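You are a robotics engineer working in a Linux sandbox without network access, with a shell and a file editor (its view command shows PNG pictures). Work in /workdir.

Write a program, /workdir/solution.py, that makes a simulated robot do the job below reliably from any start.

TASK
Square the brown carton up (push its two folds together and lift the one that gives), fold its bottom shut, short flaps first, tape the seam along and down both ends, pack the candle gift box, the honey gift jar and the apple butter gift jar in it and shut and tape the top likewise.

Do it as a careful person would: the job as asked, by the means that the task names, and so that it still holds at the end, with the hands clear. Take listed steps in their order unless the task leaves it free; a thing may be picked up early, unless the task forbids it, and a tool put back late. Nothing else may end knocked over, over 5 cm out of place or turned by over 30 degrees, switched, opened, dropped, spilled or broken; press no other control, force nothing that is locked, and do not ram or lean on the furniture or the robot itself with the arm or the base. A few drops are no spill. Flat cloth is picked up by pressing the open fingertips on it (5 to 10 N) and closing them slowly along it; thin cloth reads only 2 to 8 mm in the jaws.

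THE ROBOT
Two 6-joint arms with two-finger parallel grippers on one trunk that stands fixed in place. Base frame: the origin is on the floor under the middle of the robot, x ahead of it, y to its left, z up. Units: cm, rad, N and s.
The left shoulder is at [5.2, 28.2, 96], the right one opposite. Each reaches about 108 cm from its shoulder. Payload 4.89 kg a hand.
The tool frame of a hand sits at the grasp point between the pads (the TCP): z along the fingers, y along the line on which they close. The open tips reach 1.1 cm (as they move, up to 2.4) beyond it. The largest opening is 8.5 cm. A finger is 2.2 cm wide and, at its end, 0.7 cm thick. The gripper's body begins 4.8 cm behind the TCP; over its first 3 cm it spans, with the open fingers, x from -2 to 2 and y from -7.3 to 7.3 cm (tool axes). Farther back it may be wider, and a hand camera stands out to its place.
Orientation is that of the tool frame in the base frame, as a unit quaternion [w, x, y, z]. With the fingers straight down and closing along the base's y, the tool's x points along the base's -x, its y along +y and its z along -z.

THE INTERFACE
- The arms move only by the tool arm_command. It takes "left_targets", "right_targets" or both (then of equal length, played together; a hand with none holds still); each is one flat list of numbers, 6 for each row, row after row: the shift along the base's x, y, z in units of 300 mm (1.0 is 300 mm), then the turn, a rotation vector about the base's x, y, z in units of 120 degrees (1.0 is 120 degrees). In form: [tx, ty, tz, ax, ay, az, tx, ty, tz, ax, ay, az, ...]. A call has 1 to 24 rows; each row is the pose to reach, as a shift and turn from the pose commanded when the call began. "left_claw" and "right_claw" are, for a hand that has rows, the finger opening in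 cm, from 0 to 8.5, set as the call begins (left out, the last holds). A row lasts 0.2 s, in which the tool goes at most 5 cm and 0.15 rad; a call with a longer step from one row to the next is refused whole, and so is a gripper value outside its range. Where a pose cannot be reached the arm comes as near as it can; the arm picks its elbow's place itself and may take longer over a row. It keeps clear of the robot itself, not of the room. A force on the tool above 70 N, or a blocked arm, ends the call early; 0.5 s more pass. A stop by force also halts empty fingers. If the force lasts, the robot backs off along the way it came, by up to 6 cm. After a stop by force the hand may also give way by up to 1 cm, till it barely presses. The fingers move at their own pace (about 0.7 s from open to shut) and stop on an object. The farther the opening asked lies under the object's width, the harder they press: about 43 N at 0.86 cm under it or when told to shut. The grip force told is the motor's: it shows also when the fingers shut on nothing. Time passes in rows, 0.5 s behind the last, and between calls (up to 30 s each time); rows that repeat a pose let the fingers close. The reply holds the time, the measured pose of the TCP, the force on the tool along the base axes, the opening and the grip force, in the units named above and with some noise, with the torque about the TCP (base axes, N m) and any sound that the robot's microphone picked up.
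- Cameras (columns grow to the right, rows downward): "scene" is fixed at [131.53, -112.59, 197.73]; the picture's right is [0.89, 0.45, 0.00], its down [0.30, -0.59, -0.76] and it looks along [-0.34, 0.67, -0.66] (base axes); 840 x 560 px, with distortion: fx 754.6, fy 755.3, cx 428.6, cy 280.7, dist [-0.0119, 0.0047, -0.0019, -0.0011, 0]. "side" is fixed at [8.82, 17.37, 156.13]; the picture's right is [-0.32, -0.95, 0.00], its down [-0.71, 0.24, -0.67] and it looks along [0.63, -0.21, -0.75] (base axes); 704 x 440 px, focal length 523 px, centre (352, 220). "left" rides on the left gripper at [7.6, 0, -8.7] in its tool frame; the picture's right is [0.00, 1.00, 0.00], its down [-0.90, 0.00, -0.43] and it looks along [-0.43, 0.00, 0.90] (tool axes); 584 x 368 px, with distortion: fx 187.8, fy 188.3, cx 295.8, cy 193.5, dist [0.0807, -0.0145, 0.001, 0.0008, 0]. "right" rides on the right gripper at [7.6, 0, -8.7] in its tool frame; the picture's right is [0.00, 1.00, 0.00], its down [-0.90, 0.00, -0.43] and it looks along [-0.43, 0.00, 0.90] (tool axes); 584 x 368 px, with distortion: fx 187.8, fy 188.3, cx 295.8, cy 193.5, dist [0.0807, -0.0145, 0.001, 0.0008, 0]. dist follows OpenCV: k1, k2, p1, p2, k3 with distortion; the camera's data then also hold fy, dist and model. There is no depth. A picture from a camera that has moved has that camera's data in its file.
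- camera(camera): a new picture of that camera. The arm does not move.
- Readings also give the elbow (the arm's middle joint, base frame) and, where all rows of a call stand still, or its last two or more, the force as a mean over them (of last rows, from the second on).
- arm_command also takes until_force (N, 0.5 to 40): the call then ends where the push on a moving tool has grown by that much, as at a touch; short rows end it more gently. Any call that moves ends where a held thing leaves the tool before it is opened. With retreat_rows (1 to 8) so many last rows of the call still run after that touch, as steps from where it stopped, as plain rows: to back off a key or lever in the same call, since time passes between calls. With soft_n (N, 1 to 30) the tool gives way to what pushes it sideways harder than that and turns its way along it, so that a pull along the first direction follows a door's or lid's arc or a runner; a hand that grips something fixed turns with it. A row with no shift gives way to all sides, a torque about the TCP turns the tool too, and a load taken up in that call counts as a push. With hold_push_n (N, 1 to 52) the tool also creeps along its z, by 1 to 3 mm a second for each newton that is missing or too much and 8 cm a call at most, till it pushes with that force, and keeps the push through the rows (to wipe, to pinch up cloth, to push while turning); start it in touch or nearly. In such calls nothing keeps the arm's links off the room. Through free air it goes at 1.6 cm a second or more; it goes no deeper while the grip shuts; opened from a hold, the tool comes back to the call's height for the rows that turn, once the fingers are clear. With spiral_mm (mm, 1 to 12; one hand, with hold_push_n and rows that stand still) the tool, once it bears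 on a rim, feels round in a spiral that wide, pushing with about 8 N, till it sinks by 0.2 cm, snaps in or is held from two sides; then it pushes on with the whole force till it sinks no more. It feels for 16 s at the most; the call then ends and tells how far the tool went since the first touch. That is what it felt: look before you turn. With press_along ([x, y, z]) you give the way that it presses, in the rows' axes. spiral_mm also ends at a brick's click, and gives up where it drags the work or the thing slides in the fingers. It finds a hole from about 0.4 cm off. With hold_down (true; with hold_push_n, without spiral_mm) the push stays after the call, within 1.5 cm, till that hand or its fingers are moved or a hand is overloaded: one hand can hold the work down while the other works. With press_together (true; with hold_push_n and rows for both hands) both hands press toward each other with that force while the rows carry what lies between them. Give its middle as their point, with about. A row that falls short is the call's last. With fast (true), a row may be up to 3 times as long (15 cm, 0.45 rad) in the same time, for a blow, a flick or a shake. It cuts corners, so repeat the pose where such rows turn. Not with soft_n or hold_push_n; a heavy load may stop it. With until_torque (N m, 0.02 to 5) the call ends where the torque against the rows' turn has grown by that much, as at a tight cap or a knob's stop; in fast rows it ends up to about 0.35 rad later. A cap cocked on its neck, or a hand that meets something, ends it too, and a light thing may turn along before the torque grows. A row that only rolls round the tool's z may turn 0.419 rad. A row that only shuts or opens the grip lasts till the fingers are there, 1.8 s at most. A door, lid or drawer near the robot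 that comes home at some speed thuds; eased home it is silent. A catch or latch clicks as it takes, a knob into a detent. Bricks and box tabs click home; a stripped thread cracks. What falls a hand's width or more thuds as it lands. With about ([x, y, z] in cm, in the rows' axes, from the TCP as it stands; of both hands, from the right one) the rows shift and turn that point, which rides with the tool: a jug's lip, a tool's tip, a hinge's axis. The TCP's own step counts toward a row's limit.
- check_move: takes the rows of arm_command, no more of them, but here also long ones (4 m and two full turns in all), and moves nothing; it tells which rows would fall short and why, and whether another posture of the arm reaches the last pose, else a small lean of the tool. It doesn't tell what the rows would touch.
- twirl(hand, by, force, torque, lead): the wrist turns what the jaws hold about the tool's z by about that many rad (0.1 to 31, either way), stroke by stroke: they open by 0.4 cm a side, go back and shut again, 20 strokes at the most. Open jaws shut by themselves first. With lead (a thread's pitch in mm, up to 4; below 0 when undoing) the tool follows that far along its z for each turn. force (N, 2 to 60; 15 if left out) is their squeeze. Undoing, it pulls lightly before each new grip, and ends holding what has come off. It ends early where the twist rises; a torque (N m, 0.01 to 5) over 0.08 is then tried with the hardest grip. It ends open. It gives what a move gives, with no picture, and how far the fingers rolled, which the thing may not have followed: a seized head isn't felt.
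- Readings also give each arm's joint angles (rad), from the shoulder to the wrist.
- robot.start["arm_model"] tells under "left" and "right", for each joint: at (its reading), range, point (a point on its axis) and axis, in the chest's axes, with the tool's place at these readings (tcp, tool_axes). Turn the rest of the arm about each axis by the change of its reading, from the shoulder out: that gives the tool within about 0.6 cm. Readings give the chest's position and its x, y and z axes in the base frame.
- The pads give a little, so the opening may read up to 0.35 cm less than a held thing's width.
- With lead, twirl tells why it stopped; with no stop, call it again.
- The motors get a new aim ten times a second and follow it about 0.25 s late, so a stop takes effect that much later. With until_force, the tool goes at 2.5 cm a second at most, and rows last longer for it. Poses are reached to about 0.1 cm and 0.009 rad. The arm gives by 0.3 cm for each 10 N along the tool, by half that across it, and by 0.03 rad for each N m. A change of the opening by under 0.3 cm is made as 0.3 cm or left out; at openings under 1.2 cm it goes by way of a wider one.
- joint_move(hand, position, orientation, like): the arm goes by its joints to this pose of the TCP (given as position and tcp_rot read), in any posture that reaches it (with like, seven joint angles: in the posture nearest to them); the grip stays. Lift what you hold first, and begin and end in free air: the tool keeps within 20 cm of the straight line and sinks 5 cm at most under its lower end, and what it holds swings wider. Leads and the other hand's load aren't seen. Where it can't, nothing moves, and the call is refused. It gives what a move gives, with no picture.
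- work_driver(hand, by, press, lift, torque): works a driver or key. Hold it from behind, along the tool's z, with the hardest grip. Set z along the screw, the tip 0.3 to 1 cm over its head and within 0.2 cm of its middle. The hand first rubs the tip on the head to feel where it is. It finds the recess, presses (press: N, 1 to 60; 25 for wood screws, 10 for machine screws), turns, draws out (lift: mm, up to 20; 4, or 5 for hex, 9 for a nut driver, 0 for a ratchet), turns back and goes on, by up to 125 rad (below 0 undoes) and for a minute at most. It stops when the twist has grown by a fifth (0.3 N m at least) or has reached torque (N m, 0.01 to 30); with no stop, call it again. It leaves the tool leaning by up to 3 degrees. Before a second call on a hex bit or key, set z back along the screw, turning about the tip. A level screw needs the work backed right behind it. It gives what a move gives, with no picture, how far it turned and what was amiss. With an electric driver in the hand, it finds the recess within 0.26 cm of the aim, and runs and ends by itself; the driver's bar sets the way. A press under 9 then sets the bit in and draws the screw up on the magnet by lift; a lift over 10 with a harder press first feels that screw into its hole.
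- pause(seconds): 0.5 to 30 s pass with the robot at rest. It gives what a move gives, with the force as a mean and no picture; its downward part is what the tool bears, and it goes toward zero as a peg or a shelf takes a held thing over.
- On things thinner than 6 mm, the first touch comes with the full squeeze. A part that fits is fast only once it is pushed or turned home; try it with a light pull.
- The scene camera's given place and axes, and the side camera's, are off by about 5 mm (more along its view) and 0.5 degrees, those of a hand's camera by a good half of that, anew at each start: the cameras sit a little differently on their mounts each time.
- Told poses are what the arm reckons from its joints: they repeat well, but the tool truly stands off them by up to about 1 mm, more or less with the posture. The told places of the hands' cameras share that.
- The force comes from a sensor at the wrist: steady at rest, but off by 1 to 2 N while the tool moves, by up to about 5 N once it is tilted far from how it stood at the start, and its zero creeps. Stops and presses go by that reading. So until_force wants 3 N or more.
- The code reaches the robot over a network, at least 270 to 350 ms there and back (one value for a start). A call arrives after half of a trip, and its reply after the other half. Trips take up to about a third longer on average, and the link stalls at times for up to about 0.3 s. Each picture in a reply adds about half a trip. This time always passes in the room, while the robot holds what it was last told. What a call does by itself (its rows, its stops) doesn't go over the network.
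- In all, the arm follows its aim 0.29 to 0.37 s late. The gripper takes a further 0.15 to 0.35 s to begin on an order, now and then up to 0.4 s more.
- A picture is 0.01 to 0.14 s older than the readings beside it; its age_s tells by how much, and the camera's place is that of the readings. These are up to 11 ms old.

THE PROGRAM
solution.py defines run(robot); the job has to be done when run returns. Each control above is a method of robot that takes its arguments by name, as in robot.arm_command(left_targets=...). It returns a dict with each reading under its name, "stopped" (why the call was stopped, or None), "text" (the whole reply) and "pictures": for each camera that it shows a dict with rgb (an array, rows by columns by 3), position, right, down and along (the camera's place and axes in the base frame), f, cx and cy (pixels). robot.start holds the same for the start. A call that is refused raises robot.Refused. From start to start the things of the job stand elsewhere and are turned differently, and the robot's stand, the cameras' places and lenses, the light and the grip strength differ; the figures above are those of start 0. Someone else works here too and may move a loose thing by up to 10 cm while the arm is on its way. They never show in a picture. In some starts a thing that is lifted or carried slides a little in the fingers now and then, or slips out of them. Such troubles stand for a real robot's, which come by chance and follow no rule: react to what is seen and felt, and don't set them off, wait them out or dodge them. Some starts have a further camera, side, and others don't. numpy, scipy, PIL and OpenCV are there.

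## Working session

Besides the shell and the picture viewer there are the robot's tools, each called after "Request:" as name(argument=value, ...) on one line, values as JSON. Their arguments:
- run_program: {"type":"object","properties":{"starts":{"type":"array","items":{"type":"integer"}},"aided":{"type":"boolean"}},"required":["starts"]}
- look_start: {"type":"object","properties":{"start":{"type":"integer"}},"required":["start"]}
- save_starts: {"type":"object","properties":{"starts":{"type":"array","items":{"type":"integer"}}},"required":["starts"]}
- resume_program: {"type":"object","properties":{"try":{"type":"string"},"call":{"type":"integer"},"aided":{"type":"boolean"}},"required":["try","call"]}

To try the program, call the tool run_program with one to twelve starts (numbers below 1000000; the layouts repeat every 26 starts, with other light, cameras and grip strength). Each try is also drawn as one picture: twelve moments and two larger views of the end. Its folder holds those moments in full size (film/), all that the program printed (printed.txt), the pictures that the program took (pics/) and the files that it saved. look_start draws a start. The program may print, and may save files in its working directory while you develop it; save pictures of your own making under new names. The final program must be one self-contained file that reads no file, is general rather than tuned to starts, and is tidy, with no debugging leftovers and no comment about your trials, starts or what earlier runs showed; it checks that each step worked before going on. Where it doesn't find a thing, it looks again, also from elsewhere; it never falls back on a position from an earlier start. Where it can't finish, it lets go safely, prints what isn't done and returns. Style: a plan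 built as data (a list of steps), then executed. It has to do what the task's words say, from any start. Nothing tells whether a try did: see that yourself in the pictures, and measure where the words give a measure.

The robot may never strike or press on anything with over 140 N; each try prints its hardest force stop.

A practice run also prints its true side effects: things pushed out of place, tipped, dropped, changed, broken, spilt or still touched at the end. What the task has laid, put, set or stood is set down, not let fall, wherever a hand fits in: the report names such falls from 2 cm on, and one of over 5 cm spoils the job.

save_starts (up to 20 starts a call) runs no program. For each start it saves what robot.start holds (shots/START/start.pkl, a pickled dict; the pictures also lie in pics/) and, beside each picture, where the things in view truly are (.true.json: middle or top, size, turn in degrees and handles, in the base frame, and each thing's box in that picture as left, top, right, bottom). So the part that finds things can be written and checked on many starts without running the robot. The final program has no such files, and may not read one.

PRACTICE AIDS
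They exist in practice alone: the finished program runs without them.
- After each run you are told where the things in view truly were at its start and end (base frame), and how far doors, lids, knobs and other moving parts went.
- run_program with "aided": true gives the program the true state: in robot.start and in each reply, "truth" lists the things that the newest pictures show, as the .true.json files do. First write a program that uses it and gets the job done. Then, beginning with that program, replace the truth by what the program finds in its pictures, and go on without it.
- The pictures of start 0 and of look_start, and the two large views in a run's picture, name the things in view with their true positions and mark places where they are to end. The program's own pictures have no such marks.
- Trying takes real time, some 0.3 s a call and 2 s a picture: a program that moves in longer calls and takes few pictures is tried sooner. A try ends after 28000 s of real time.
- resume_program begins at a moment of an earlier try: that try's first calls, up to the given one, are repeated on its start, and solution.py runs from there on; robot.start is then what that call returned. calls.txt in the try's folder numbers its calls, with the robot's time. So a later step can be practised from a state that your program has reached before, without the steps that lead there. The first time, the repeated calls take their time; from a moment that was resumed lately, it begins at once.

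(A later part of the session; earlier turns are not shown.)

```bash
cd /workdir; wc -l src/*; cat dev/b.sh; cat src/1_base.py src/2_arms.py
```

```text
  152 src/1_base.py
  273 src/2_arms.py
  219 src/3_sight.py
   84 src/4_bench.py
  100 src/5_eyes.py
  252 src/6_poses.py
  181 src/7_carton.py
  230 src/8_gifts.py
   58 src/9_plan.py
 1549 total
#!/bin/bash
# b.sh ['{opt}' [experiment file]] -> solution.py with spy (dev); b.sh final -> plain
cd /workdir; cat src/[0-9]*.py > tmp/sol.py; cat tmp/sol.py > solution.py
if [ "$1" != final ]; then echo "OPT = ${1:-{\}}" >> solution.py; cat dev/spy.py >> solution.py; fi
if [ -n "$2" ]; then cat dev/$2 >> solution.py; fi
python3 -c "import ast;ast.parse(open('/workdir/solution.py').read())"
"""Makes up a flat carton, tapes its bottom, packs three gifts in it and tapes its top.

Lengths are in cm and forces in N. Angles are in degrees, but for joint angles and the size of rows (rad).
"""
import itertools
import math
import re
from collections import namedtuple
from functools import partial

import cv2
import numpy as np
from scipy.spatial.transform import Rotation

HANDS = ('left', 'right')
UP = np.array([0.0, 0.0, 1.0])
TABLE = 74.0

# The carton: half its inside length and width, the height of its walls, the length of its flaps, its board.
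HALF_LENGTH, HALF_WIDTH, WALL, FLAP, BOARD = 11.0, 7.5, 11.1, 7.5, 0.35
HALF_TUBE = WALL / 2 + FLAP
HALF_FLAT = HALF_LENGTH + HALF_WIDTH + 0.1
END = HALF_LENGTH + BOARD
SIDE = HALF_WIDTH + BOARD


class Trouble(Exception):
    """Something did not work; the step may be tried again."""


class Jammed(Trouble):
    """Flaps have caught on something."""


class Slipped(Trouble):
    """What a hand held has moved in its fingers or left them."""


# ---------------------------------------------------------------- geometry

Pose = namedtuple('Pose', 'p R')


def vec(*parts):
    return np.array(parts, float)


def norm(v):
    return float(np.linalg.norm(v))


def unit(v):
    return v / norm(v)


def cos(angle):
    return math.cos(math.radians(angle))


def sin(angle):
    return math.sin(math.radians(angle))


def wrap(angle, period=360.0):
    return (angle + period / 2) % period - period / 2


def heading(yaw):
    return vec(cos(yaw), sin(yaw), 0)


def bearing(v):
    return math.degrees(math.atan2(v[1], v[0]))


def cross(a, b):
    return vec(a[1] * b[2] - a[2] * b[1], a[2] * b[0] - a[0] * b[2], a[0] * b[1] - a[1] * b[0])


def spin(axis, angle):
    return Rotation.from_rotvec(axis * math.radians(angle)).as_matrix()


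def twist(before, after):
    """The rotation vector that takes one orientation to the other."""
    return Rotation.from_matrix(after @ before.T).as_rotvec()


def frame(z, x):
    """The orientation with this z axis and its x axis as near to x as can be."""
    z = unit(z)
    x = unit(x - z * (x @ z))
    return np.column_stack([x, cross(z, x), z])


def moved(pose, shift):
    return Pose(pose.p + shift, pose.R)


def lifted(poses, height):
    return {hand: moved(pose, UP * height) for hand, pose in poses.items()}


def ramp(value, low, high):
    return np.clip((value - low) / (high - low), 0, 1)


def climb(score, state, scales, limits, stride, finest):
    """Changes one number of the state at a time, in ever finer strides, for as long as the score grows."""
    best = score(state)
    while stride >= finest:
        before = best
        for index, sign in itertools.product(range(len(state)), (1, -1)):
            while True:
                trial = state.copy()
                trial[index] += sign * stride * scales[index]
                value = score(trial) if limits[index][0] <= trial[index] <= limits[index][1] else -math.inf
                if value <= best + 1e-5:
                    break
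                state, best = trial, value
        if best < before + 1e-3:
            stride /= 2
    return state


class Spot:
    """A place on the table with a heading: u runs along it, v to its left."""

    def __init__(self, x, y, yaw=0.0):
        self.p, self.yaw = vec(x, y, TABLE), yaw
        self.u, self.v = heading(yaw), heading(yaw + 90)
        self.axes = np.array([self.u, self.v, UP])

    def at(self, u=0.0, v=0.0, z=0.0):
        return self.p + vec(u, v, z) @ self.axes

    def world(self, points):
        return self.p + np.asarray(points) @ self.axes

    def local(self, points):
        return (points - self.p) @ self.axes.T

    def step(self, u=0.0, v=0.0, yaw=0.0):
        return Spot(*self.at(u, v)[:2], self.yaw + yaw)

    def toward(self, other, share):
        return Spot(*(self.p + (other.p - self.p) * share)[:2], self.yaw + wrap(other.yaw - self.yaw) * share)

    def near(self, other, distance, angle=180.0):
        return norm(other.p - self.p) <= distance and abs(wrap(other.yaw - self.yaw)) <= angle


# ---------------------------------------------------------------- a model of the arms

SHOULDER = vec(6, -42, 96)
UPPER_ARM, FOREARM, WRIST_ASIDE, WRIST_AHEAD, TOOL = 42.5, 39.2, 13.4, 10.0, 24.2
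JOINT_RANGE = np.array([[-2.96, 2.96], [-1.65, 1.95], [-1.0, 2.86], [-1.15, 4.76], [0.15, 2.96], [-3.05, 3.05]])
MIRROR = {'right': np.eye(3), 'left': np.diag([1.0, -1.0, 1.0])}
EYE = vec(7.6, 0, -8.7)
ARM_BALLS = 15
HAND_BALLS = np.array([(0, 0, -25.7, 4.5), (0, 0, -20, 4.3), (0, 0, -15, 4.0), (0, 0, -11, 4.0), (7.8, 0, -9.5, 2.6),
                       (-4, 0, -10, 2.6), (0, 4.5, -5.5, 2.6), (0, -4.5, -5.5, 2.6), (0, 3, 0, 2.0), (0, -3, 0, 2.0)])


def tip_reach(opening):
    """How far the fingertips stand beyond the TCP."""
    return float(np.interp(opening, [0, 3, 5, 7, 8.5], [2.4, 2.3, 2.05, 1.6, 1.1]))


def touching(point, normal, R, opening):
    """The pose in which the fingertips just touch a surface at this point."""
    facing = R.T @ normal
    clear = 1.1 * abs(facing[0]) + (opening / 2 + 0.7) * abs(facing[1])
    return Pose(point - R[:, 2] * tip_reach(opening) + normal * clear, R)


def joints(hand, pose):
    """The joint angles for a pose (the left arm as the right one's mirror image) and the room left, in cm."""
    mirror = MIRROR[hand]
    x, z = mirror @ pose.R[:, 0], mirror @ pose.R[:, 2]
    wrist = mirror @ pose.p - TOOL * z - SHOULDER
    pan = math.atan2(wrist[1], wrist[0]) - math.asin(min(1.0, WRIST_ASIDE / math.hypot(wrist[0], wrist[1])))
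    ahead, beside = vec(math.cos(pan), math.sin(pan), 0), vec(-math.sin(pan), math.cos(pan), 0)
    pitch = math.atan2(-(z @ ahead), -z[2])
    link = ahead * math.cos(pitch) - UP * math.sin(pitch)
    out, high = (wrist - WRIST_AHEAD * link) @ ahead, wrist[2] - WRIST_AHEAD * link[2]
    span = math.hypot(out, high)
    elbow = math.acos(max(-1.0, min(1.0, (span ** 2 - UPPER_ARM ** 2 - FOREARM ** 2) / (2 * UPPER_ARM * FOREARM))))
    lift = math.atan2(out, high) - math.atan2(FOREARM * math.sin(elbow), UPPER_ARM + FOREARM * math.cos(elbow))
    q = vec(pan, lift, elbow, (lift + elbow - pitch + 1.33) % math.tau - 1.33,
            math.acos(max(-1.0, min(1.0, z @ beside))), math.atan2(cross(x, link) @ z, -link @ x))
    to_limit = min((q - JOINT_RANGE[:, 0]).min(), (JOINT_RANGE[:, 1] - q).min())
    return q, min(UPPER_ARM + FOREARM - span, 25 * to_limit)


def room(hand, *poses):
    return min(joints(hand, pose)[1] for pose in poses)


def body(hand, q, load=()):
    """The tool's pose at these joint angles, and balls (x, y, z, radius) that cover the arm, hand and load."""
    ahead, beside = vec(math.cos(q[0]), math.sin(q[0]), 0), vec(-math.sin(q[0]), math.cos(q[0]), 0)
    pitch = q[1] + q[2] - q[3]
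    link = ahead * math.cos(pitch) - UP * math.sin(pitch)
    elbow = SHOULDER + UPPER_ARM * (ahead * math.sin(q[1]) + UP * math.cos(q[1]))
    wrist = elbow + FOREARM * (ahead * math.sin(q[1] + q[2]) + UP * math.cos(q[1] + q[2]))
    z = beside * math.cos(q[4]) - math.sin(q[4]) * (ahead * math.sin(pitch) + UP * math.cos(pitch))
    x = -link * math.cos(q[5]) - cross(z, link) * math.sin(q[5])
    mirror = MIRROR[hand]
    pose = Pose(mirror @ (wrist + WRIST_AHEAD * link + WRIST_ASIDE * beside + TOOL * z), frame(mirror @ z, mirror @ x))
    arm = [(*(SHOULDER + (elbow - SHOULDER) * k + 13.8 * beside), 6.2) for k in (0.5, 0.75, 1.0)]
    arm += [(*(elbow + k * beside), 6.2) for k in (0, 6)]
    arm += [(*(elbow + (wrist - elbow) * k + 0.7 * beside), 4.5) for k in (0.2, 0.36, 0.52, 0.68, 0.84)]
    arm += [(*(wrist + k * beside), 4.5) for k in (-1.5, 4, 9)]
    arm += [(*(wrist + WRIST_ASIDE * beside + k * link), 4.5) for k in (-1.5, 4)]
    arm, tool = np.array(arm), np.array([*HAND_BALLS, *load])
    arm[:, :3] = arm[:, :3] @ mirror
    tool[:, :3] = pose.p + tool[:, :3] @ pose.R.T
    return pose, np.vstack([arm, tool])


def arm_gap(one, other):
    """The room between two arms' balls, beyond what the robot keeps free by itself."""
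    distance = np.linalg.norm(one[:, None, :3] - other[None, :, :3], axis=2)
    return float((distance - one[:, None, 3] - other[None, :, 3]).min()) - 3.0


def within_reach(hand, pose):
    """The pose, drawn in toward the shoulder as far as is needed to reach it."""
    inward = unit((MIRROR[hand] @ SHOULDER - pose.p) * vec(1, 1, 0))
    for distance in range(0, 40, 2):
        if joints(hand, moved(pose, inward * distance))[0][2] > 0.35:
            break
    return moved(pose, inward * distance)


def outward(hand, point):
    """The level direction in which this arm points when it reaches for the point."""
    offset = MIRROR[hand] @ point - SHOULDER
    return MIRROR[hand] @ heading(bearing(offset) - math.degrees(math.asin(min(1.0, WRIST_ASIDE / norm(offset[:2])))))


def leaning(direction, tilt):
    """Fingers down but tilted toward a direction, with the camera on the opposite side."""
    return frame(direction * sin(tilt) - UP * cos(tilt), -direction * cos(tilt) - UP * sin(tilt))


def aside(hand):
    """Where a hand waits that has nothing to do."""
    return Pose(MIRROR[hand] @ vec(55, -42, TABLE + 34), leaning(vec(1, 0, 0), 0))


def overlook(hand, point, distance):
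    """A pose from which the hand's camera sees the point from above, clear of the fingers."""
    direction = outward(hand, point)
    for tilt in range(0, 51, 5):
        R = leaning(direction, tilt)
        pose = Pose(point - (R[:, 2] - 0.1 * R[:, 0]) * distance - R @ EYE, R)
        if room(hand, pose) > 2:
            break
    return within_reach(hand, pose)


# ---------------------------------------------------------------- moving the arms

def between(start, goal, count):
    turn = twist(start.R, goal.R)
    return [Pose(start.p + (goal.p - start.p) * k / count, Rotation.from_rotvec(turn * k / count).as_matrix() @ start.R)
            for k in range(1, count + 1)]


def rows_needed(start, goal, step, turn):
    return max(1, math.ceil(norm(goal.p - start.p) / step - 1e-6), math.ceil(norm(twist(start.R, goal.R)) / turn - 1e-6))


class Arms:
    """Both arms, with the poses that they were last told to take."""

    def __init__(self, robot, bench):
        self.robot, self.bench, self.reply = robot, bench, robot.start
        self.aim = {hand: self.pose(hand) for hand in HANDS}
        self.load = {hand: () for hand in HANDS}
        self.heard = ''

    def pose(self, hand):
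        w, x, y, z = self.reply[hand + '_tcp_rot']
        return Pose(vec(*self.reply[hand + '_position']), Rotation.from_quat([x, y, z, w]).as_matrix())

    def force(self, hand):
        return vec(*self.reply[hand + '_contact_force'])

    def opening(self, hand):
        return self.reply[hand + '_grip_width']

    def holds(self, hand):
        return self.opening(hand) > 1.2 and self.reply[hand + '_grip_force'] > 3

    def take_reply(self, reply):
        self.reply = reply
        self.heard += ' '.join(re.findall(r'heard:.*', reply['text']))
        for hand in HANDS:
            if self.load[hand] and not self.holds(hand):
                self.load[hand] = ()
                raise Slipped(f'the {hand} hand lost what it held')

    def wait(self, seconds):
        self.take_reply(self.robot.pause(seconds=seconds))

    def play(self, paths, claws=None, until=None):
        """Plays rows of poses, as many for each hand. Tells whether a touch of `until` newtons ended them."""
        count, done = len(next(iter(paths.values()))), 0
        extras = {hand + '_claw': float(opening) for hand, opening in (claws or {}).items()}
        while done < count:
            call = dict(extras, until_force=until) if until else dict(extras)
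            for hand, path in paths.items():
                start = self.aim[hand]
                call[hand + '_targets'] = [float(x) for pose in path[done:done + 24]
                                           for x in (*(pose.p - start.p) / 30, *twist(start.R, pose.R) * 3 / math.tau)]
            try:
                reply = self.robot.arm_command(**call)
            except self.robot.Refused as refusal:
                raise Trouble(f'a move was refused: {refusal}')
            self.reply, extras = reply, {}
            stopped, short = reply['stopped'], 'out of reach' in reply['text']
            self.aim.update({hand: path[done:done + 24][-1] for hand, path in paths.items()})
            self.aim.update({hand: self.pose(hand) for hand in (HANDS if stopped else paths if short else ())})
            self.take_reply(reply)
            if stopped and until and 'force on the tool changed' in stopped:
                return True
            if stopped and 'left the tool' not in stopped:
                raise Trouble(f'an arm was stopped: {stopped}')
            if stopped:
                done += max(int(re.search(r'row (\d+)', stopped)[1]) - 1, 0)
            else:
                done += 24
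                if short and any(norm(self.aim[hand].p - path[:done][-1].p) > 0.7 for hand, path in paths.items()):
                    raise Trouble('a pose was out of reach')
        return False

    def move(self, *stations, step=3.0, turn=0.12, claws=None, until=None):
        """Goes on straight lines through stations, each of which gives a pose for one hand or for both."""
        last = {hand: self.aim[hand] for hand in stations[0]}
        paths = {hand: [] for hand in last}
        for station in stations:
            count = max(rows_needed(last[hand], station[hand], step, turn) for hand in last)
            for hand in last:
                paths[hand] += between(last[hand], station[hand], count)
            last = station
        return self.play(paths, claws, until)

    def shift(self, hand, by, **options):
        return self.move({hand: moved(self.aim[hand], by)}, **options)

    def feel(self, hand, by, force=4.0):
        """Goes slowly until the hand touches something, and tells where that was."""
        if not self.shift(hand, by, step=0.3, until=force):
            raise Trouble(f'the {hand} hand did not meet what it felt for')
        return self.aim[hand].p

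    def approach(self, *stations):
        """Goes where nothing should be in the way, and stops if something is."""
        if self.move(*stations, step=0.5, turn=0.04, until=7.0):
            raise Trouble('a hand met something on its way')

    def grip(self, hand, opening, width, load):
        """Shuts the fingers on a thing of this width; the load is given as balls in the tool's frame."""
        self.play({hand: [self.aim[hand]] * 4}, {hand: opening})
        if not self.holds(hand) or abs(self.opening(hand) - width) > 0.7:
            self.release(hand, 8.5)
            raise Trouble(f'the {hand} hand did not get hold of the thing')
        self.load[hand] = load

    def release(self, hand, opening):
        self.load[hand] = ()
        self.play({hand: [self.aim[hand]] * 3}, {hand: opening})

    def swing(self, hand, goal, opening):
        """Goes by the joints, which turns the wrist whichever way its limits allow."""
        start, end = joints(hand, self.aim[hand])[0], joints(hand, goal)[0]
        self.move(*({hand: body(hand, q)[0]} for q in np.linspace(start, end, 12)[1:-1]), {hand: goal}, claws={hand: opening})

    def route(self, goals, level, order):
        """Joint angles, row by row, that lead to the goals by way of the given height."""
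        now = {hand: joints(hand, self.aim[hand])[0] for hand in HANDS}
        legs = {}
        for hand, goal in goals.items():
            high = [within_reach(hand, moved(pose, UP * (level - pose.p[2]))) if pose.p[2] < level else pose
                    for pose in (self.aim[hand], goal)]
            legs[hand] = [joints(hand, pose)[0] for pose in (*high, goal)]
        steps = [(0, HANDS)] + [(1, hands) for hands in order] + [(2, HANDS)]
        rows = []
        for leg, hands in steps:
            target = {hand: legs[hand][leg] if hand in hands and hand in goals else now[hand] for hand in HANDS}
            count = math.ceil(max(np.abs((target[hand] - now[hand]) * (3, 2.5, 1.5, 1, 1, 0.8)).max() for hand in HANDS) / 0.1)
            rows += [{hand: now[hand] + (target[hand] - now[hand]) * k / count for hand in HANDS} for k in range(1, count + 1)]
            now = target
        return rows

    def clearance(self, row, hands):
        balls = {hand: body(hand, row[hand], self.load[hand])[1] for hand in HANDS}
        return min(arm_gap(*balls.values()), *(self.bench.headroom(balls[hand]) for hand in hands))

    def travel(self, goals, claws=None):
        """Takes one hand or both to poses in free air, round the other arm and over what is on the table."""
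        if min(room(hand, goal) for hand, goal in goals.items()) < 0:
            raise Trouble('a pose is out of reach')
        ends = [{hand: joints(hand, poses.get(hand, self.aim[hand]))[0] for hand in HANDS} for poses in ({}, goals)]
        wanted = min(3.0, *(self.clearance(row, goals) - 0.3 for row in ends))
        orders = [[HANDS], [['left'], ['right']], [['right'], ['left']]] if len(goals) == 2 else [[HANDS]]
        best = -math.inf, None
        for level, order in itertools.product((0, 14, 22, 30, 38, 46), orders):
            rows = self.route(goals, TABLE + level, order)
            clear = min((self.clearance(row, goals) for row in rows[::2]), default=wanted)
            best = max(best, (clear, rows), key=lambda choice: choice[0])
            if clear >= wanted:
                break
        if best[0] < min(wanted, 0.0) - 1.0:
            if len(goals) == 1:
                return self.travel({hand: goals.get(hand, aside(hand)) for hand in HANDS}, claws)
            raise Trouble('there is no free way for the arms')
        self.move(*({hand: body(hand, row[hand])[0] for hand in goals} for row in best[1][:-1]), goals, goals,
                  step=4.5, turn=0.14, claws=claws)
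        self.aim.update({hand: self.pose(hand) for hand in goals})
```

```bash
cd /workdir; cat src/3_sight.py src/4_bench.py
```

```text
# ---------------------------------------------------------------- seeing

TABLE_COLOUR = vec(103, 114, 135)
Part = namedtuple('Part', 'look points')
Kind = namedtuple('Kind', 'name shape period least extras bounds', defaults=((), ()))
Match = namedtuple('Match', 'kind spot extras score sound')

# How much a pixel of each colour speaks for or against its belonging to a thing.
LOOKS = {
    'carton': {'card': 1, 'amber': 1, 'table': -1},
    'candles': {'green': 1, 'table': -1, 'amber': -0.5, 'red': -0.5},
    'label': {'pale': 1, 'table': -1},
    'honey': {'amber': 1, 'table': -1, 'green': -0.5},
    'apple butter': {'red': 1, 'table': -1, 'green': -0.5, 'card': -0.3},
    'red plastic': {'red': 1, 'table': -1, 'card': -0.5, 'amber': -0.3},
    'tape': {'amber': 1, 'table': -0.5, 'card': -0.5, 'red': 0.3},
}


def colour_classes(rgb):
    """For each colour that matters, how surely each pixel has it. The table top serves as the white balance."""
    pixels = rgb.astype(np.float32) + 4
    sample = pixels[::4, ::4].reshape(-1, 3)
    sample = sample[(sample[:, 2] > 1.1 * sample[:, 0]) & (sample[:, 1] > 40) & (sample[:, 1] < 215)]
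    if len(sample) > 300:
        gain = TABLE_COLOUR / np.median(sample, axis=0)
        pixels *= np.clip(gain / gain[1], 0.9, 1.1).astype(np.float32)
    r, b = np.log(pixels[..., 0] / pixels[..., 1]), np.log(pixels[..., 2] / pixels[..., 1])
    lit = ramp(pixels.max(axis=2), 25, 50)
    red = ramp(r + 0.5 * np.minimum(b, 0), 0.22, 0.42) * lit
    amber = ramp(-b, 0.48, 0.64) * ramp(r, -0.08, -0.02) * (1 - red) * lit
    return {'red': red, 'amber': amber,
            'card': ramp(r - b, 0.2, 0.42) * ramp(r, 0.05, 0.13) * np.clip(1 - red - amber, 0, 1) * lit,
            'green': ramp(-r, 0.06, 0.16) * ramp(-b, -0.02, 0.1) * lit,
            'table': ramp(b - r, 0.0, 0.18) * ramp(b, 0.02, 0.08) * ramp(r, -0.27, -0.21) * ramp(-r, -0.08, 0.0) * lit,
            'pale': ramp(pixels.min(axis=2), 120, 160) * ramp(r - b, 0.0, 0.06) * ramp(b - r, -0.4, -0.3),
            'light': pixels.mean(axis=2)}


class View:
    """A picture, freed of its lens's distortion and sorted into colours."""

    def __init__(self, picture, bench, trust=1.0):
        self.eye, self.bench, self.trust = vec(*picture['position']), bench, trust
        self.axes = np.array([picture['right'], picture['down'], picture['along']], float)
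        self.focal, self.centre = vec(picture['f'], picture.get('fy', picture['f'])), vec(picture['cx'], picture['cy'])
        lens = np.array([[self.focal[0], 0, self.centre[0]], [0, self.focal[1], self.centre[1]], [0, 0, 1]])
        rgb = cv2.undistort(np.ascontiguousarray(picture['rgb']), lens, vec(*picture.get('dist', [0] * 5)))
        self.colours, self.size, self.evidences = colour_classes(rgb), vec(*rgb.shape[1::-1]), {}

    def project(self, points):
        """Pixel places of points; those behind the camera land far outside the picture."""
        seen = (points - self.eye) @ self.axes.T
        return np.where(seen[..., 2:] > 1, seen[..., :2] / np.maximum(seen[..., 2:], 1) * self.focal + self.centre, -1e5)

    def on_level(self, pixels, z):
        """Where the rays through pixels meet a level plane; those that never do land far away."""
        rays = ((pixels - self.centre) / self.focal) @ self.axes[:2] + self.axes[2]
        return self.eye + rays * ((z - self.eye[2]) / np.minimum(rays[..., 2:], -1e-3))

    def sample(self, layer, points):
        """A layer of the picture, read at a grid of points."""
        pixels = self.project(points).astype(np.float32)
        return cv2.remap(layer, pixels[..., 0], pixels[..., 1], cv2.INTER_LINEAR)

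    def evidence(self, look):
        """Each pixel's vote. Brown counts for the carton only where the table, not the floor, lies behind it."""
        if look not in self.evidences:
            votes = sum(weight * self.colours[colour] for colour, weight in LOOKS[look].items())
            if look == 'carton':
                pixels = np.dstack(np.meshgrid(np.arange(self.size[0]), np.arange(self.size[1])))
                votes = np.where(self.bench.read(self.bench.plain, self.on_level(pixels, TABLE)), votes, np.minimum(votes, 0))
            self.evidences[look] = votes.astype(np.float32)
        return self.evidences[look]

    def outline(self, parts, border=2):
        """For each look of a shape: the pixels that it covers, and the votes there."""
        parts = [part for part in parts if part.look in LOOKS]
        corners = [self.project(part.points) for part in parts]
        if min(c.min() for c in corners) < -3000 or max(c.max() for c in corners) > 3000:
            return []
        low = np.maximum(np.vstack(corners).min(axis=0) - border, 0).astype(int)
        high = np.minimum(np.vstack(corners).max(axis=0) + border + 1, self.size).astype(int)
        if (high - low).min() < 4:
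            return []
        masks = {}
        for part, points in zip(parts, corners):
            mask = masks.setdefault(part.look, np.zeros((high - low)[::-1], np.uint8))
            cv2.fillConvexPoly(mask, cv2.convexHull(np.round((points - low) * 16).astype(np.int32)), 255, cv2.LINE_AA, 4)
        return [(mask.astype(np.float32) / 255, self.evidence(look)[low[1]:high[1], low[0]:high[0]])
                for look, mask in masks.items()]


def placed(shape, spot, extras=()):
    return [Part(part.look, spot.world(part.points)) for part in shape(*extras)]


def agreement(view, parts):
    """The shares of an outline that speak for it and against it, and how much of its colour lies just outside."""
    depth = (parts[0].points.mean(axis=0) - view.eye) @ view.axes[2]
    width = int(np.clip(1.5 * view.focal[0] / max(depth, 1), 3, 25))
    layers = view.outline(parts, width + 1)
    area = sum(mask.sum() for mask, _ in layers)
    if area < 20:
        return vec(0, 0, 0)
    whole = np.maximum.reduce([mask for mask, _ in layers])
    rim = cv2.dilate(whole, np.ones((2 * width + 1,) * 2, np.uint8)) - cv2.dilate(whole, np.ones((3, 3), np.uint8))
    return vec(sum((mask * np.maximum(votes, 0)).sum() for mask, votes in layers) / area,
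               sum((mask * np.maximum(-votes, 0)).sum() for mask, votes in layers) / area,
               (rim * np.maximum(layers[0][1], 0)).sum() / (rim.sum() + 1e-6))


def judge(views, kind, spot, extras):
    """How well a thing at this spot agrees with the views in which anything of the spot is to be seen."""
    parts = placed(kind.shape, spot, extras)
    shares = np.array([agreement(view, parts) for view in views])
    weights = [view.trust * min(1.0, 4 * share[:2].sum()) + 1e-6 for view, share in zip(views, shares)]
    filled, missing, spilled = np.average(shares, 0, weights)
    score = filled - missing - spilled
    return Match(kind, spot, extras, score, score > max(kind.least, 0.45 * filled))


def fit(views, kind, spot, extras=None, stride=2.0, finest=0.06):
    """Slides, turns and adjusts a shape until its outline lies best on what the views show."""
    extras = kind.extras if extras is None else extras
    areas = [sum(mask.sum() for mask, _ in view.outline(placed(kind.shape, spot, extras))) for view in views]
    used = [(view, view.trust / area) for view, area in zip(views, areas) if area > 20]

    def score(state):
        parts = placed(kind.shape, spot.step(*state[:3]), state[3:])
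        return sum(weight * float((mask * votes).sum()) for view, weight in used for mask, votes in view.outline(parts))

    limits = [(-15, 15), (-15, 15), (-90, 90) if kind.period else (0, 0), *kind.bounds]
    state = climb(score, vec(0, 0, 0, *extras), (1, 1, 4, *[8] * len(extras)), limits, stride, finest)
    return judge(views, kind, spot.step(*state[:3]), tuple(state[3:]))


def best_of(matches):
    return max(matches, key=lambda match: (match.sound, match.score))


def search(views, kind, allowed, yaw=0.0):
    """The best fit of a thing anywhere in the allowed cells of the table, turned by half its period at the most."""
    mark = kind.shape(*kind.extras)[0]
    centre, span = mark.points.mean(axis=0), np.ptp(mark.points, axis=0)
    cells = Bench.CELLS + UP * centre[2]
    votes = sum(view.trust * view.sample(np.maximum(view.evidence(mark.look), 0), cells) for view in views)
    votes = cv2.GaussianBlur(votes * allowed, (0, 0), span[:2].min() / 3)
    seeds = []
    for _ in range(4):
        peak = cells[np.unravel_index(votes.argmax(), votes.shape)]
        votes[np.linalg.norm(cells - peak, axis=2) < 6] = 0
        seeds += [Spot(*peak[:2], yaw + wrap(turn, kind.period or 360)).step(*-centre[:2]) for turn in range(0, kind.period or 1, 30)]
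    seeds.sort(key=lambda seed: -judge(views, kind, seed, kind.extras).score)
    rough = best_of([fit(views, kind, seed, finest=0.9) for seed in seeds[:4]])
    return fit(views, kind, rough.spot, rough.extras, stride=1.0)


# ---------------------------------------------------------------- the shapes of the things

def block(us, vs, zs):
    return np.array(list(itertools.product(us, vs, zs)), float)


def drum(u, v, radius, zs):
    return np.array([(u + radius * cos(a), v + radius * sin(a), z) for a in range(0, 360, 20) for z in zs])


def rigid(*parts):
    return lambda: parts


def tube_shape(angle):
    """The carton lying on a long wall, its end walls at this angle to the table."""
    base = block((-END, END), (-HALF_TUBE, HALF_TUBE), (0,))
    return [Part('carton', np.vstack([base, base + vec(2 * HALF_WIDTH * cos(angle), 0, 2 * HALF_WIDTH * sin(angle) + 2 * BOARD)]))]


def standing_shape(hinge, short_left, short_right, long_near, long_far):
    """The carton standing, with the upper flaps hinged at this height and folded inward by these angles."""
    parts = [Part('carton', block((-END, END), (-SIDE, SIDE), (0.4, hinge)))]
    for sign, short, long in ((-1, short_left, long_near), (1, short_right, long_far)):
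        parts.append(Part('carton', np.vstack([block((sign * (END - r * sin(short)),), (-7.3, 7.3), (hinge - 0.3 + r * cos(short),))
                                               for r in (0, FLAP)])))
        parts.append(Part('carton', np.vstack([block((-10.9, 10.9), (sign * (SIDE - r * sin(long)),), (hinge + r * cos(long),))
                                               for r in (0, FLAP)])))
    return parts


def standing_carton(hinge):
    return Kind('carton', partial(standing_shape, hinge), 180, 0.45, (0, 0, 0, 0), [(-70, 90)] * 4)


# The heights of the upper hinges of the standing carton.
BOTTOM_HINGE, TOP_HINGE = 18.45, 11.2
FLAT = Kind('carton', rigid(Part('carton', block((-HALF_FLAT, HALF_FLAT), (-HALF_TUBE, HALF_TUBE), (0, 1.0)))), 180, 0.45)
TUBE = Kind('carton', tube_shape, 180, 0.45, (85,), [(2, 105)])
LYING = Kind('carton', rigid(Part('carton', block((-END, END), (-HALF_TUBE, WALL / 2 + BOARD), (0, 2 * SIDE)))), 180, 0.45)
BOTTOM_UP, UPRIGHT = standing_carton(BOTTOM_HINGE), standing_carton(TOP_HINGE)

JAR_RADIUS, JAR_HEIGHT = 2.65, 6.0
JAR = drum(0, 0, JAR_RADIUS, (0.3, JAR_HEIGHT))
CANDLES = Kind('candle gift box', rigid(Part('candles', block((-6, 6), (-2.4, 2.4), (0, 3.2))),
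                                        Part('label', block((-5, 5), (-1.5, 1.5), (3.2,)))), 180, 0.18)
HONEY = Kind('honey gift jar', rigid(Part('honey', JAR)), 0, 0.18)
APPLE_BUTTER = Kind('apple butter gift jar', rigid(Part('apple butter', JAR)), 0, 0.18)

# The tape gun lying on the table: u runs from the middle of its handle toward the roller.
GUN_AXIS_HEIGHT, ROLL, ROLLER, ROLLER_RADIUS = 2.9, (12.7, 2.9), vec(23.35, -3.45, 0), 1.25
GUN = Kind('tape gun', rigid(Part('red plastic', drum(*ROLL, 3.8, (5.3,))),
                             Part('red plastic', block((-6.2, 6.9), (-1.0, 1.0), (1.3, 4.5))),
                             Part('tape', drum(*ROLL, 5.65, (0.5, 5.3))),
                             Part('unseen', drum(*ROLLER[:2], 1.5, (0, 5.8)))), 360, 0.33)


def extent(match):
    return np.vstack([part.points for part in placed(match.kind.shape, match.spot, match.extras)])


# ---------------------------------------------------------------- the table and what stands on it

def disc(radius):
    return cv2.getStructuringElement(cv2.MORPH_ELLIPSE, (2 * round(radius) + 1,) * 2)


def depth_inside(mask):
    return cv2.distanceTransform(mask.astype(np.uint8), cv2.DIST_L2, 5)


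class Bench:
    """A map of the table in cells of 1 cm, with the height of everything known to stand on it."""
    CORNER = vec(-40, -160)
    CELLS = np.dstack([*np.meshgrid(np.arange(230) + CORNER[0], np.arange(290) + CORNER[1]), np.full((290, 230), TABLE)])
    TALL = 28.0

    def __init__(self):
        self.top = self.plain = np.zeros(self.CELLS.shape[:2], bool)
        self.inset = self.bare = np.zeros(self.top.shape, np.float32)
        self.ground = np.zeros(self.top.shape, np.float32)
        self.things, self.roofs = {}, {}

    def read(self, layer, points):
        cells = np.clip(np.round(points[..., :2] - self.CORNER), 0, vec(*layer.shape[::-1]) - 1).astype(int)
        return layer[cells[..., 1], cells[..., 0]]

    def footprint(self, points):
        mask = np.zeros(self.top.shape, np.uint8)
        cv2.fillConvexPoly(mask, cv2.convexHull(np.round(points[:, :2] - self.CORNER).astype(np.int32)), 1)
        return mask.astype(bool)

    def find_top(self, views):
        """Takes the outline of the table from the large stretches of its colour."""
        def votes(colour):
            return sum(view.trust * view.sample(view.colours[colour], self.CELLS) for view in views)

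        self.bare = votes('table')
        seen = (self.bare > np.maximum(0.25, 0.6 * (votes('card') + votes('red')))).astype(np.uint8)
        _, labels, stats, _ = cv2.connectedComponentsWithStats(cv2.morphologyEx(seen, cv2.MORPH_OPEN, disc(3)))
        large = 1 + np.flatnonzero(stats[1:, cv2.CC_STAT_AREA] > 700)
        if not len(large):
            raise Trouble('the table is not in sight')
        self.top = self.footprint(self.CELLS[np.isin(labels, large)])
        self.inset = depth_inside(self.top) - depth_inside(~self.top)
        self.plain = self.inset > 1

    def find_obstacles(self):
        """Whatever hides the table and is none of the job's things counts as tall, and so does all behind the table."""
        hidden = (self.inset > 1) & (self.bare < 0.25)
        for points in self.things.values():
            hidden &= depth_inside(~self.footprint(points)) > 4
        hidden = cv2.morphologyEx(hidden.astype(np.uint8), cv2.MORPH_OPEN, disc(2)) > 0
        behind = np.any([self.read(self.top, self.CELLS * share) for share in np.linspace(0.3, 1, 36)], axis=0) & (self.inset <= 1)
        blocked = hidden | (cv2.morphologyEx(behind.astype(np.uint8), cv2.MORPH_OPEN, disc(3)) > 0)
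        self.plain = (self.inset > 1) & (depth_inside(~hidden) > 1)
        self.ground = np.where(blocked, np.minimum(2 + 2 * depth_inside(blocked), self.TALL), -40)
        self.roofs = {}

    def note(self, name, points):
        """Keeps where a thing is, by points that span it; with no points, forgets it."""
        self.things.pop(name, None)
        if points is not None:
            self.things[name] = points
        self.roofs = {}

    def heights(self, without=()):
        heights = np.where((self.inset > -3) & ('table' not in without), np.maximum(self.ground, 0), self.ground).astype(np.float32)
        for name, points in self.things.items():
            if name not in without:
                heights[self.footprint(points)] = points[:, 2].max() - TABLE
        return heights

    def headroom(self, balls, without=()):
        """The least room between these balls and anything under or beside them."""
        if without not in self.roofs:
            heights = self.heights(without)
            self.roofs[without] = np.array([cv2.dilate(heights, disc(radius)) for radius in range(0, 13, 2)])
        radii = np.arange(0, 13, 2)[:, None]
        roofs = np.array([self.read(roof, balls) for roof in self.roofs[without]])
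        above = balls[:, 2] - TABLE - roofs
        distance = np.hypot(np.maximum(radii - 1, 0), np.maximum(above, 0)) + np.minimum(above, 0) * (radii == 0)
        return float((distance.min(axis=0) - balls[:, 3]).min())
```

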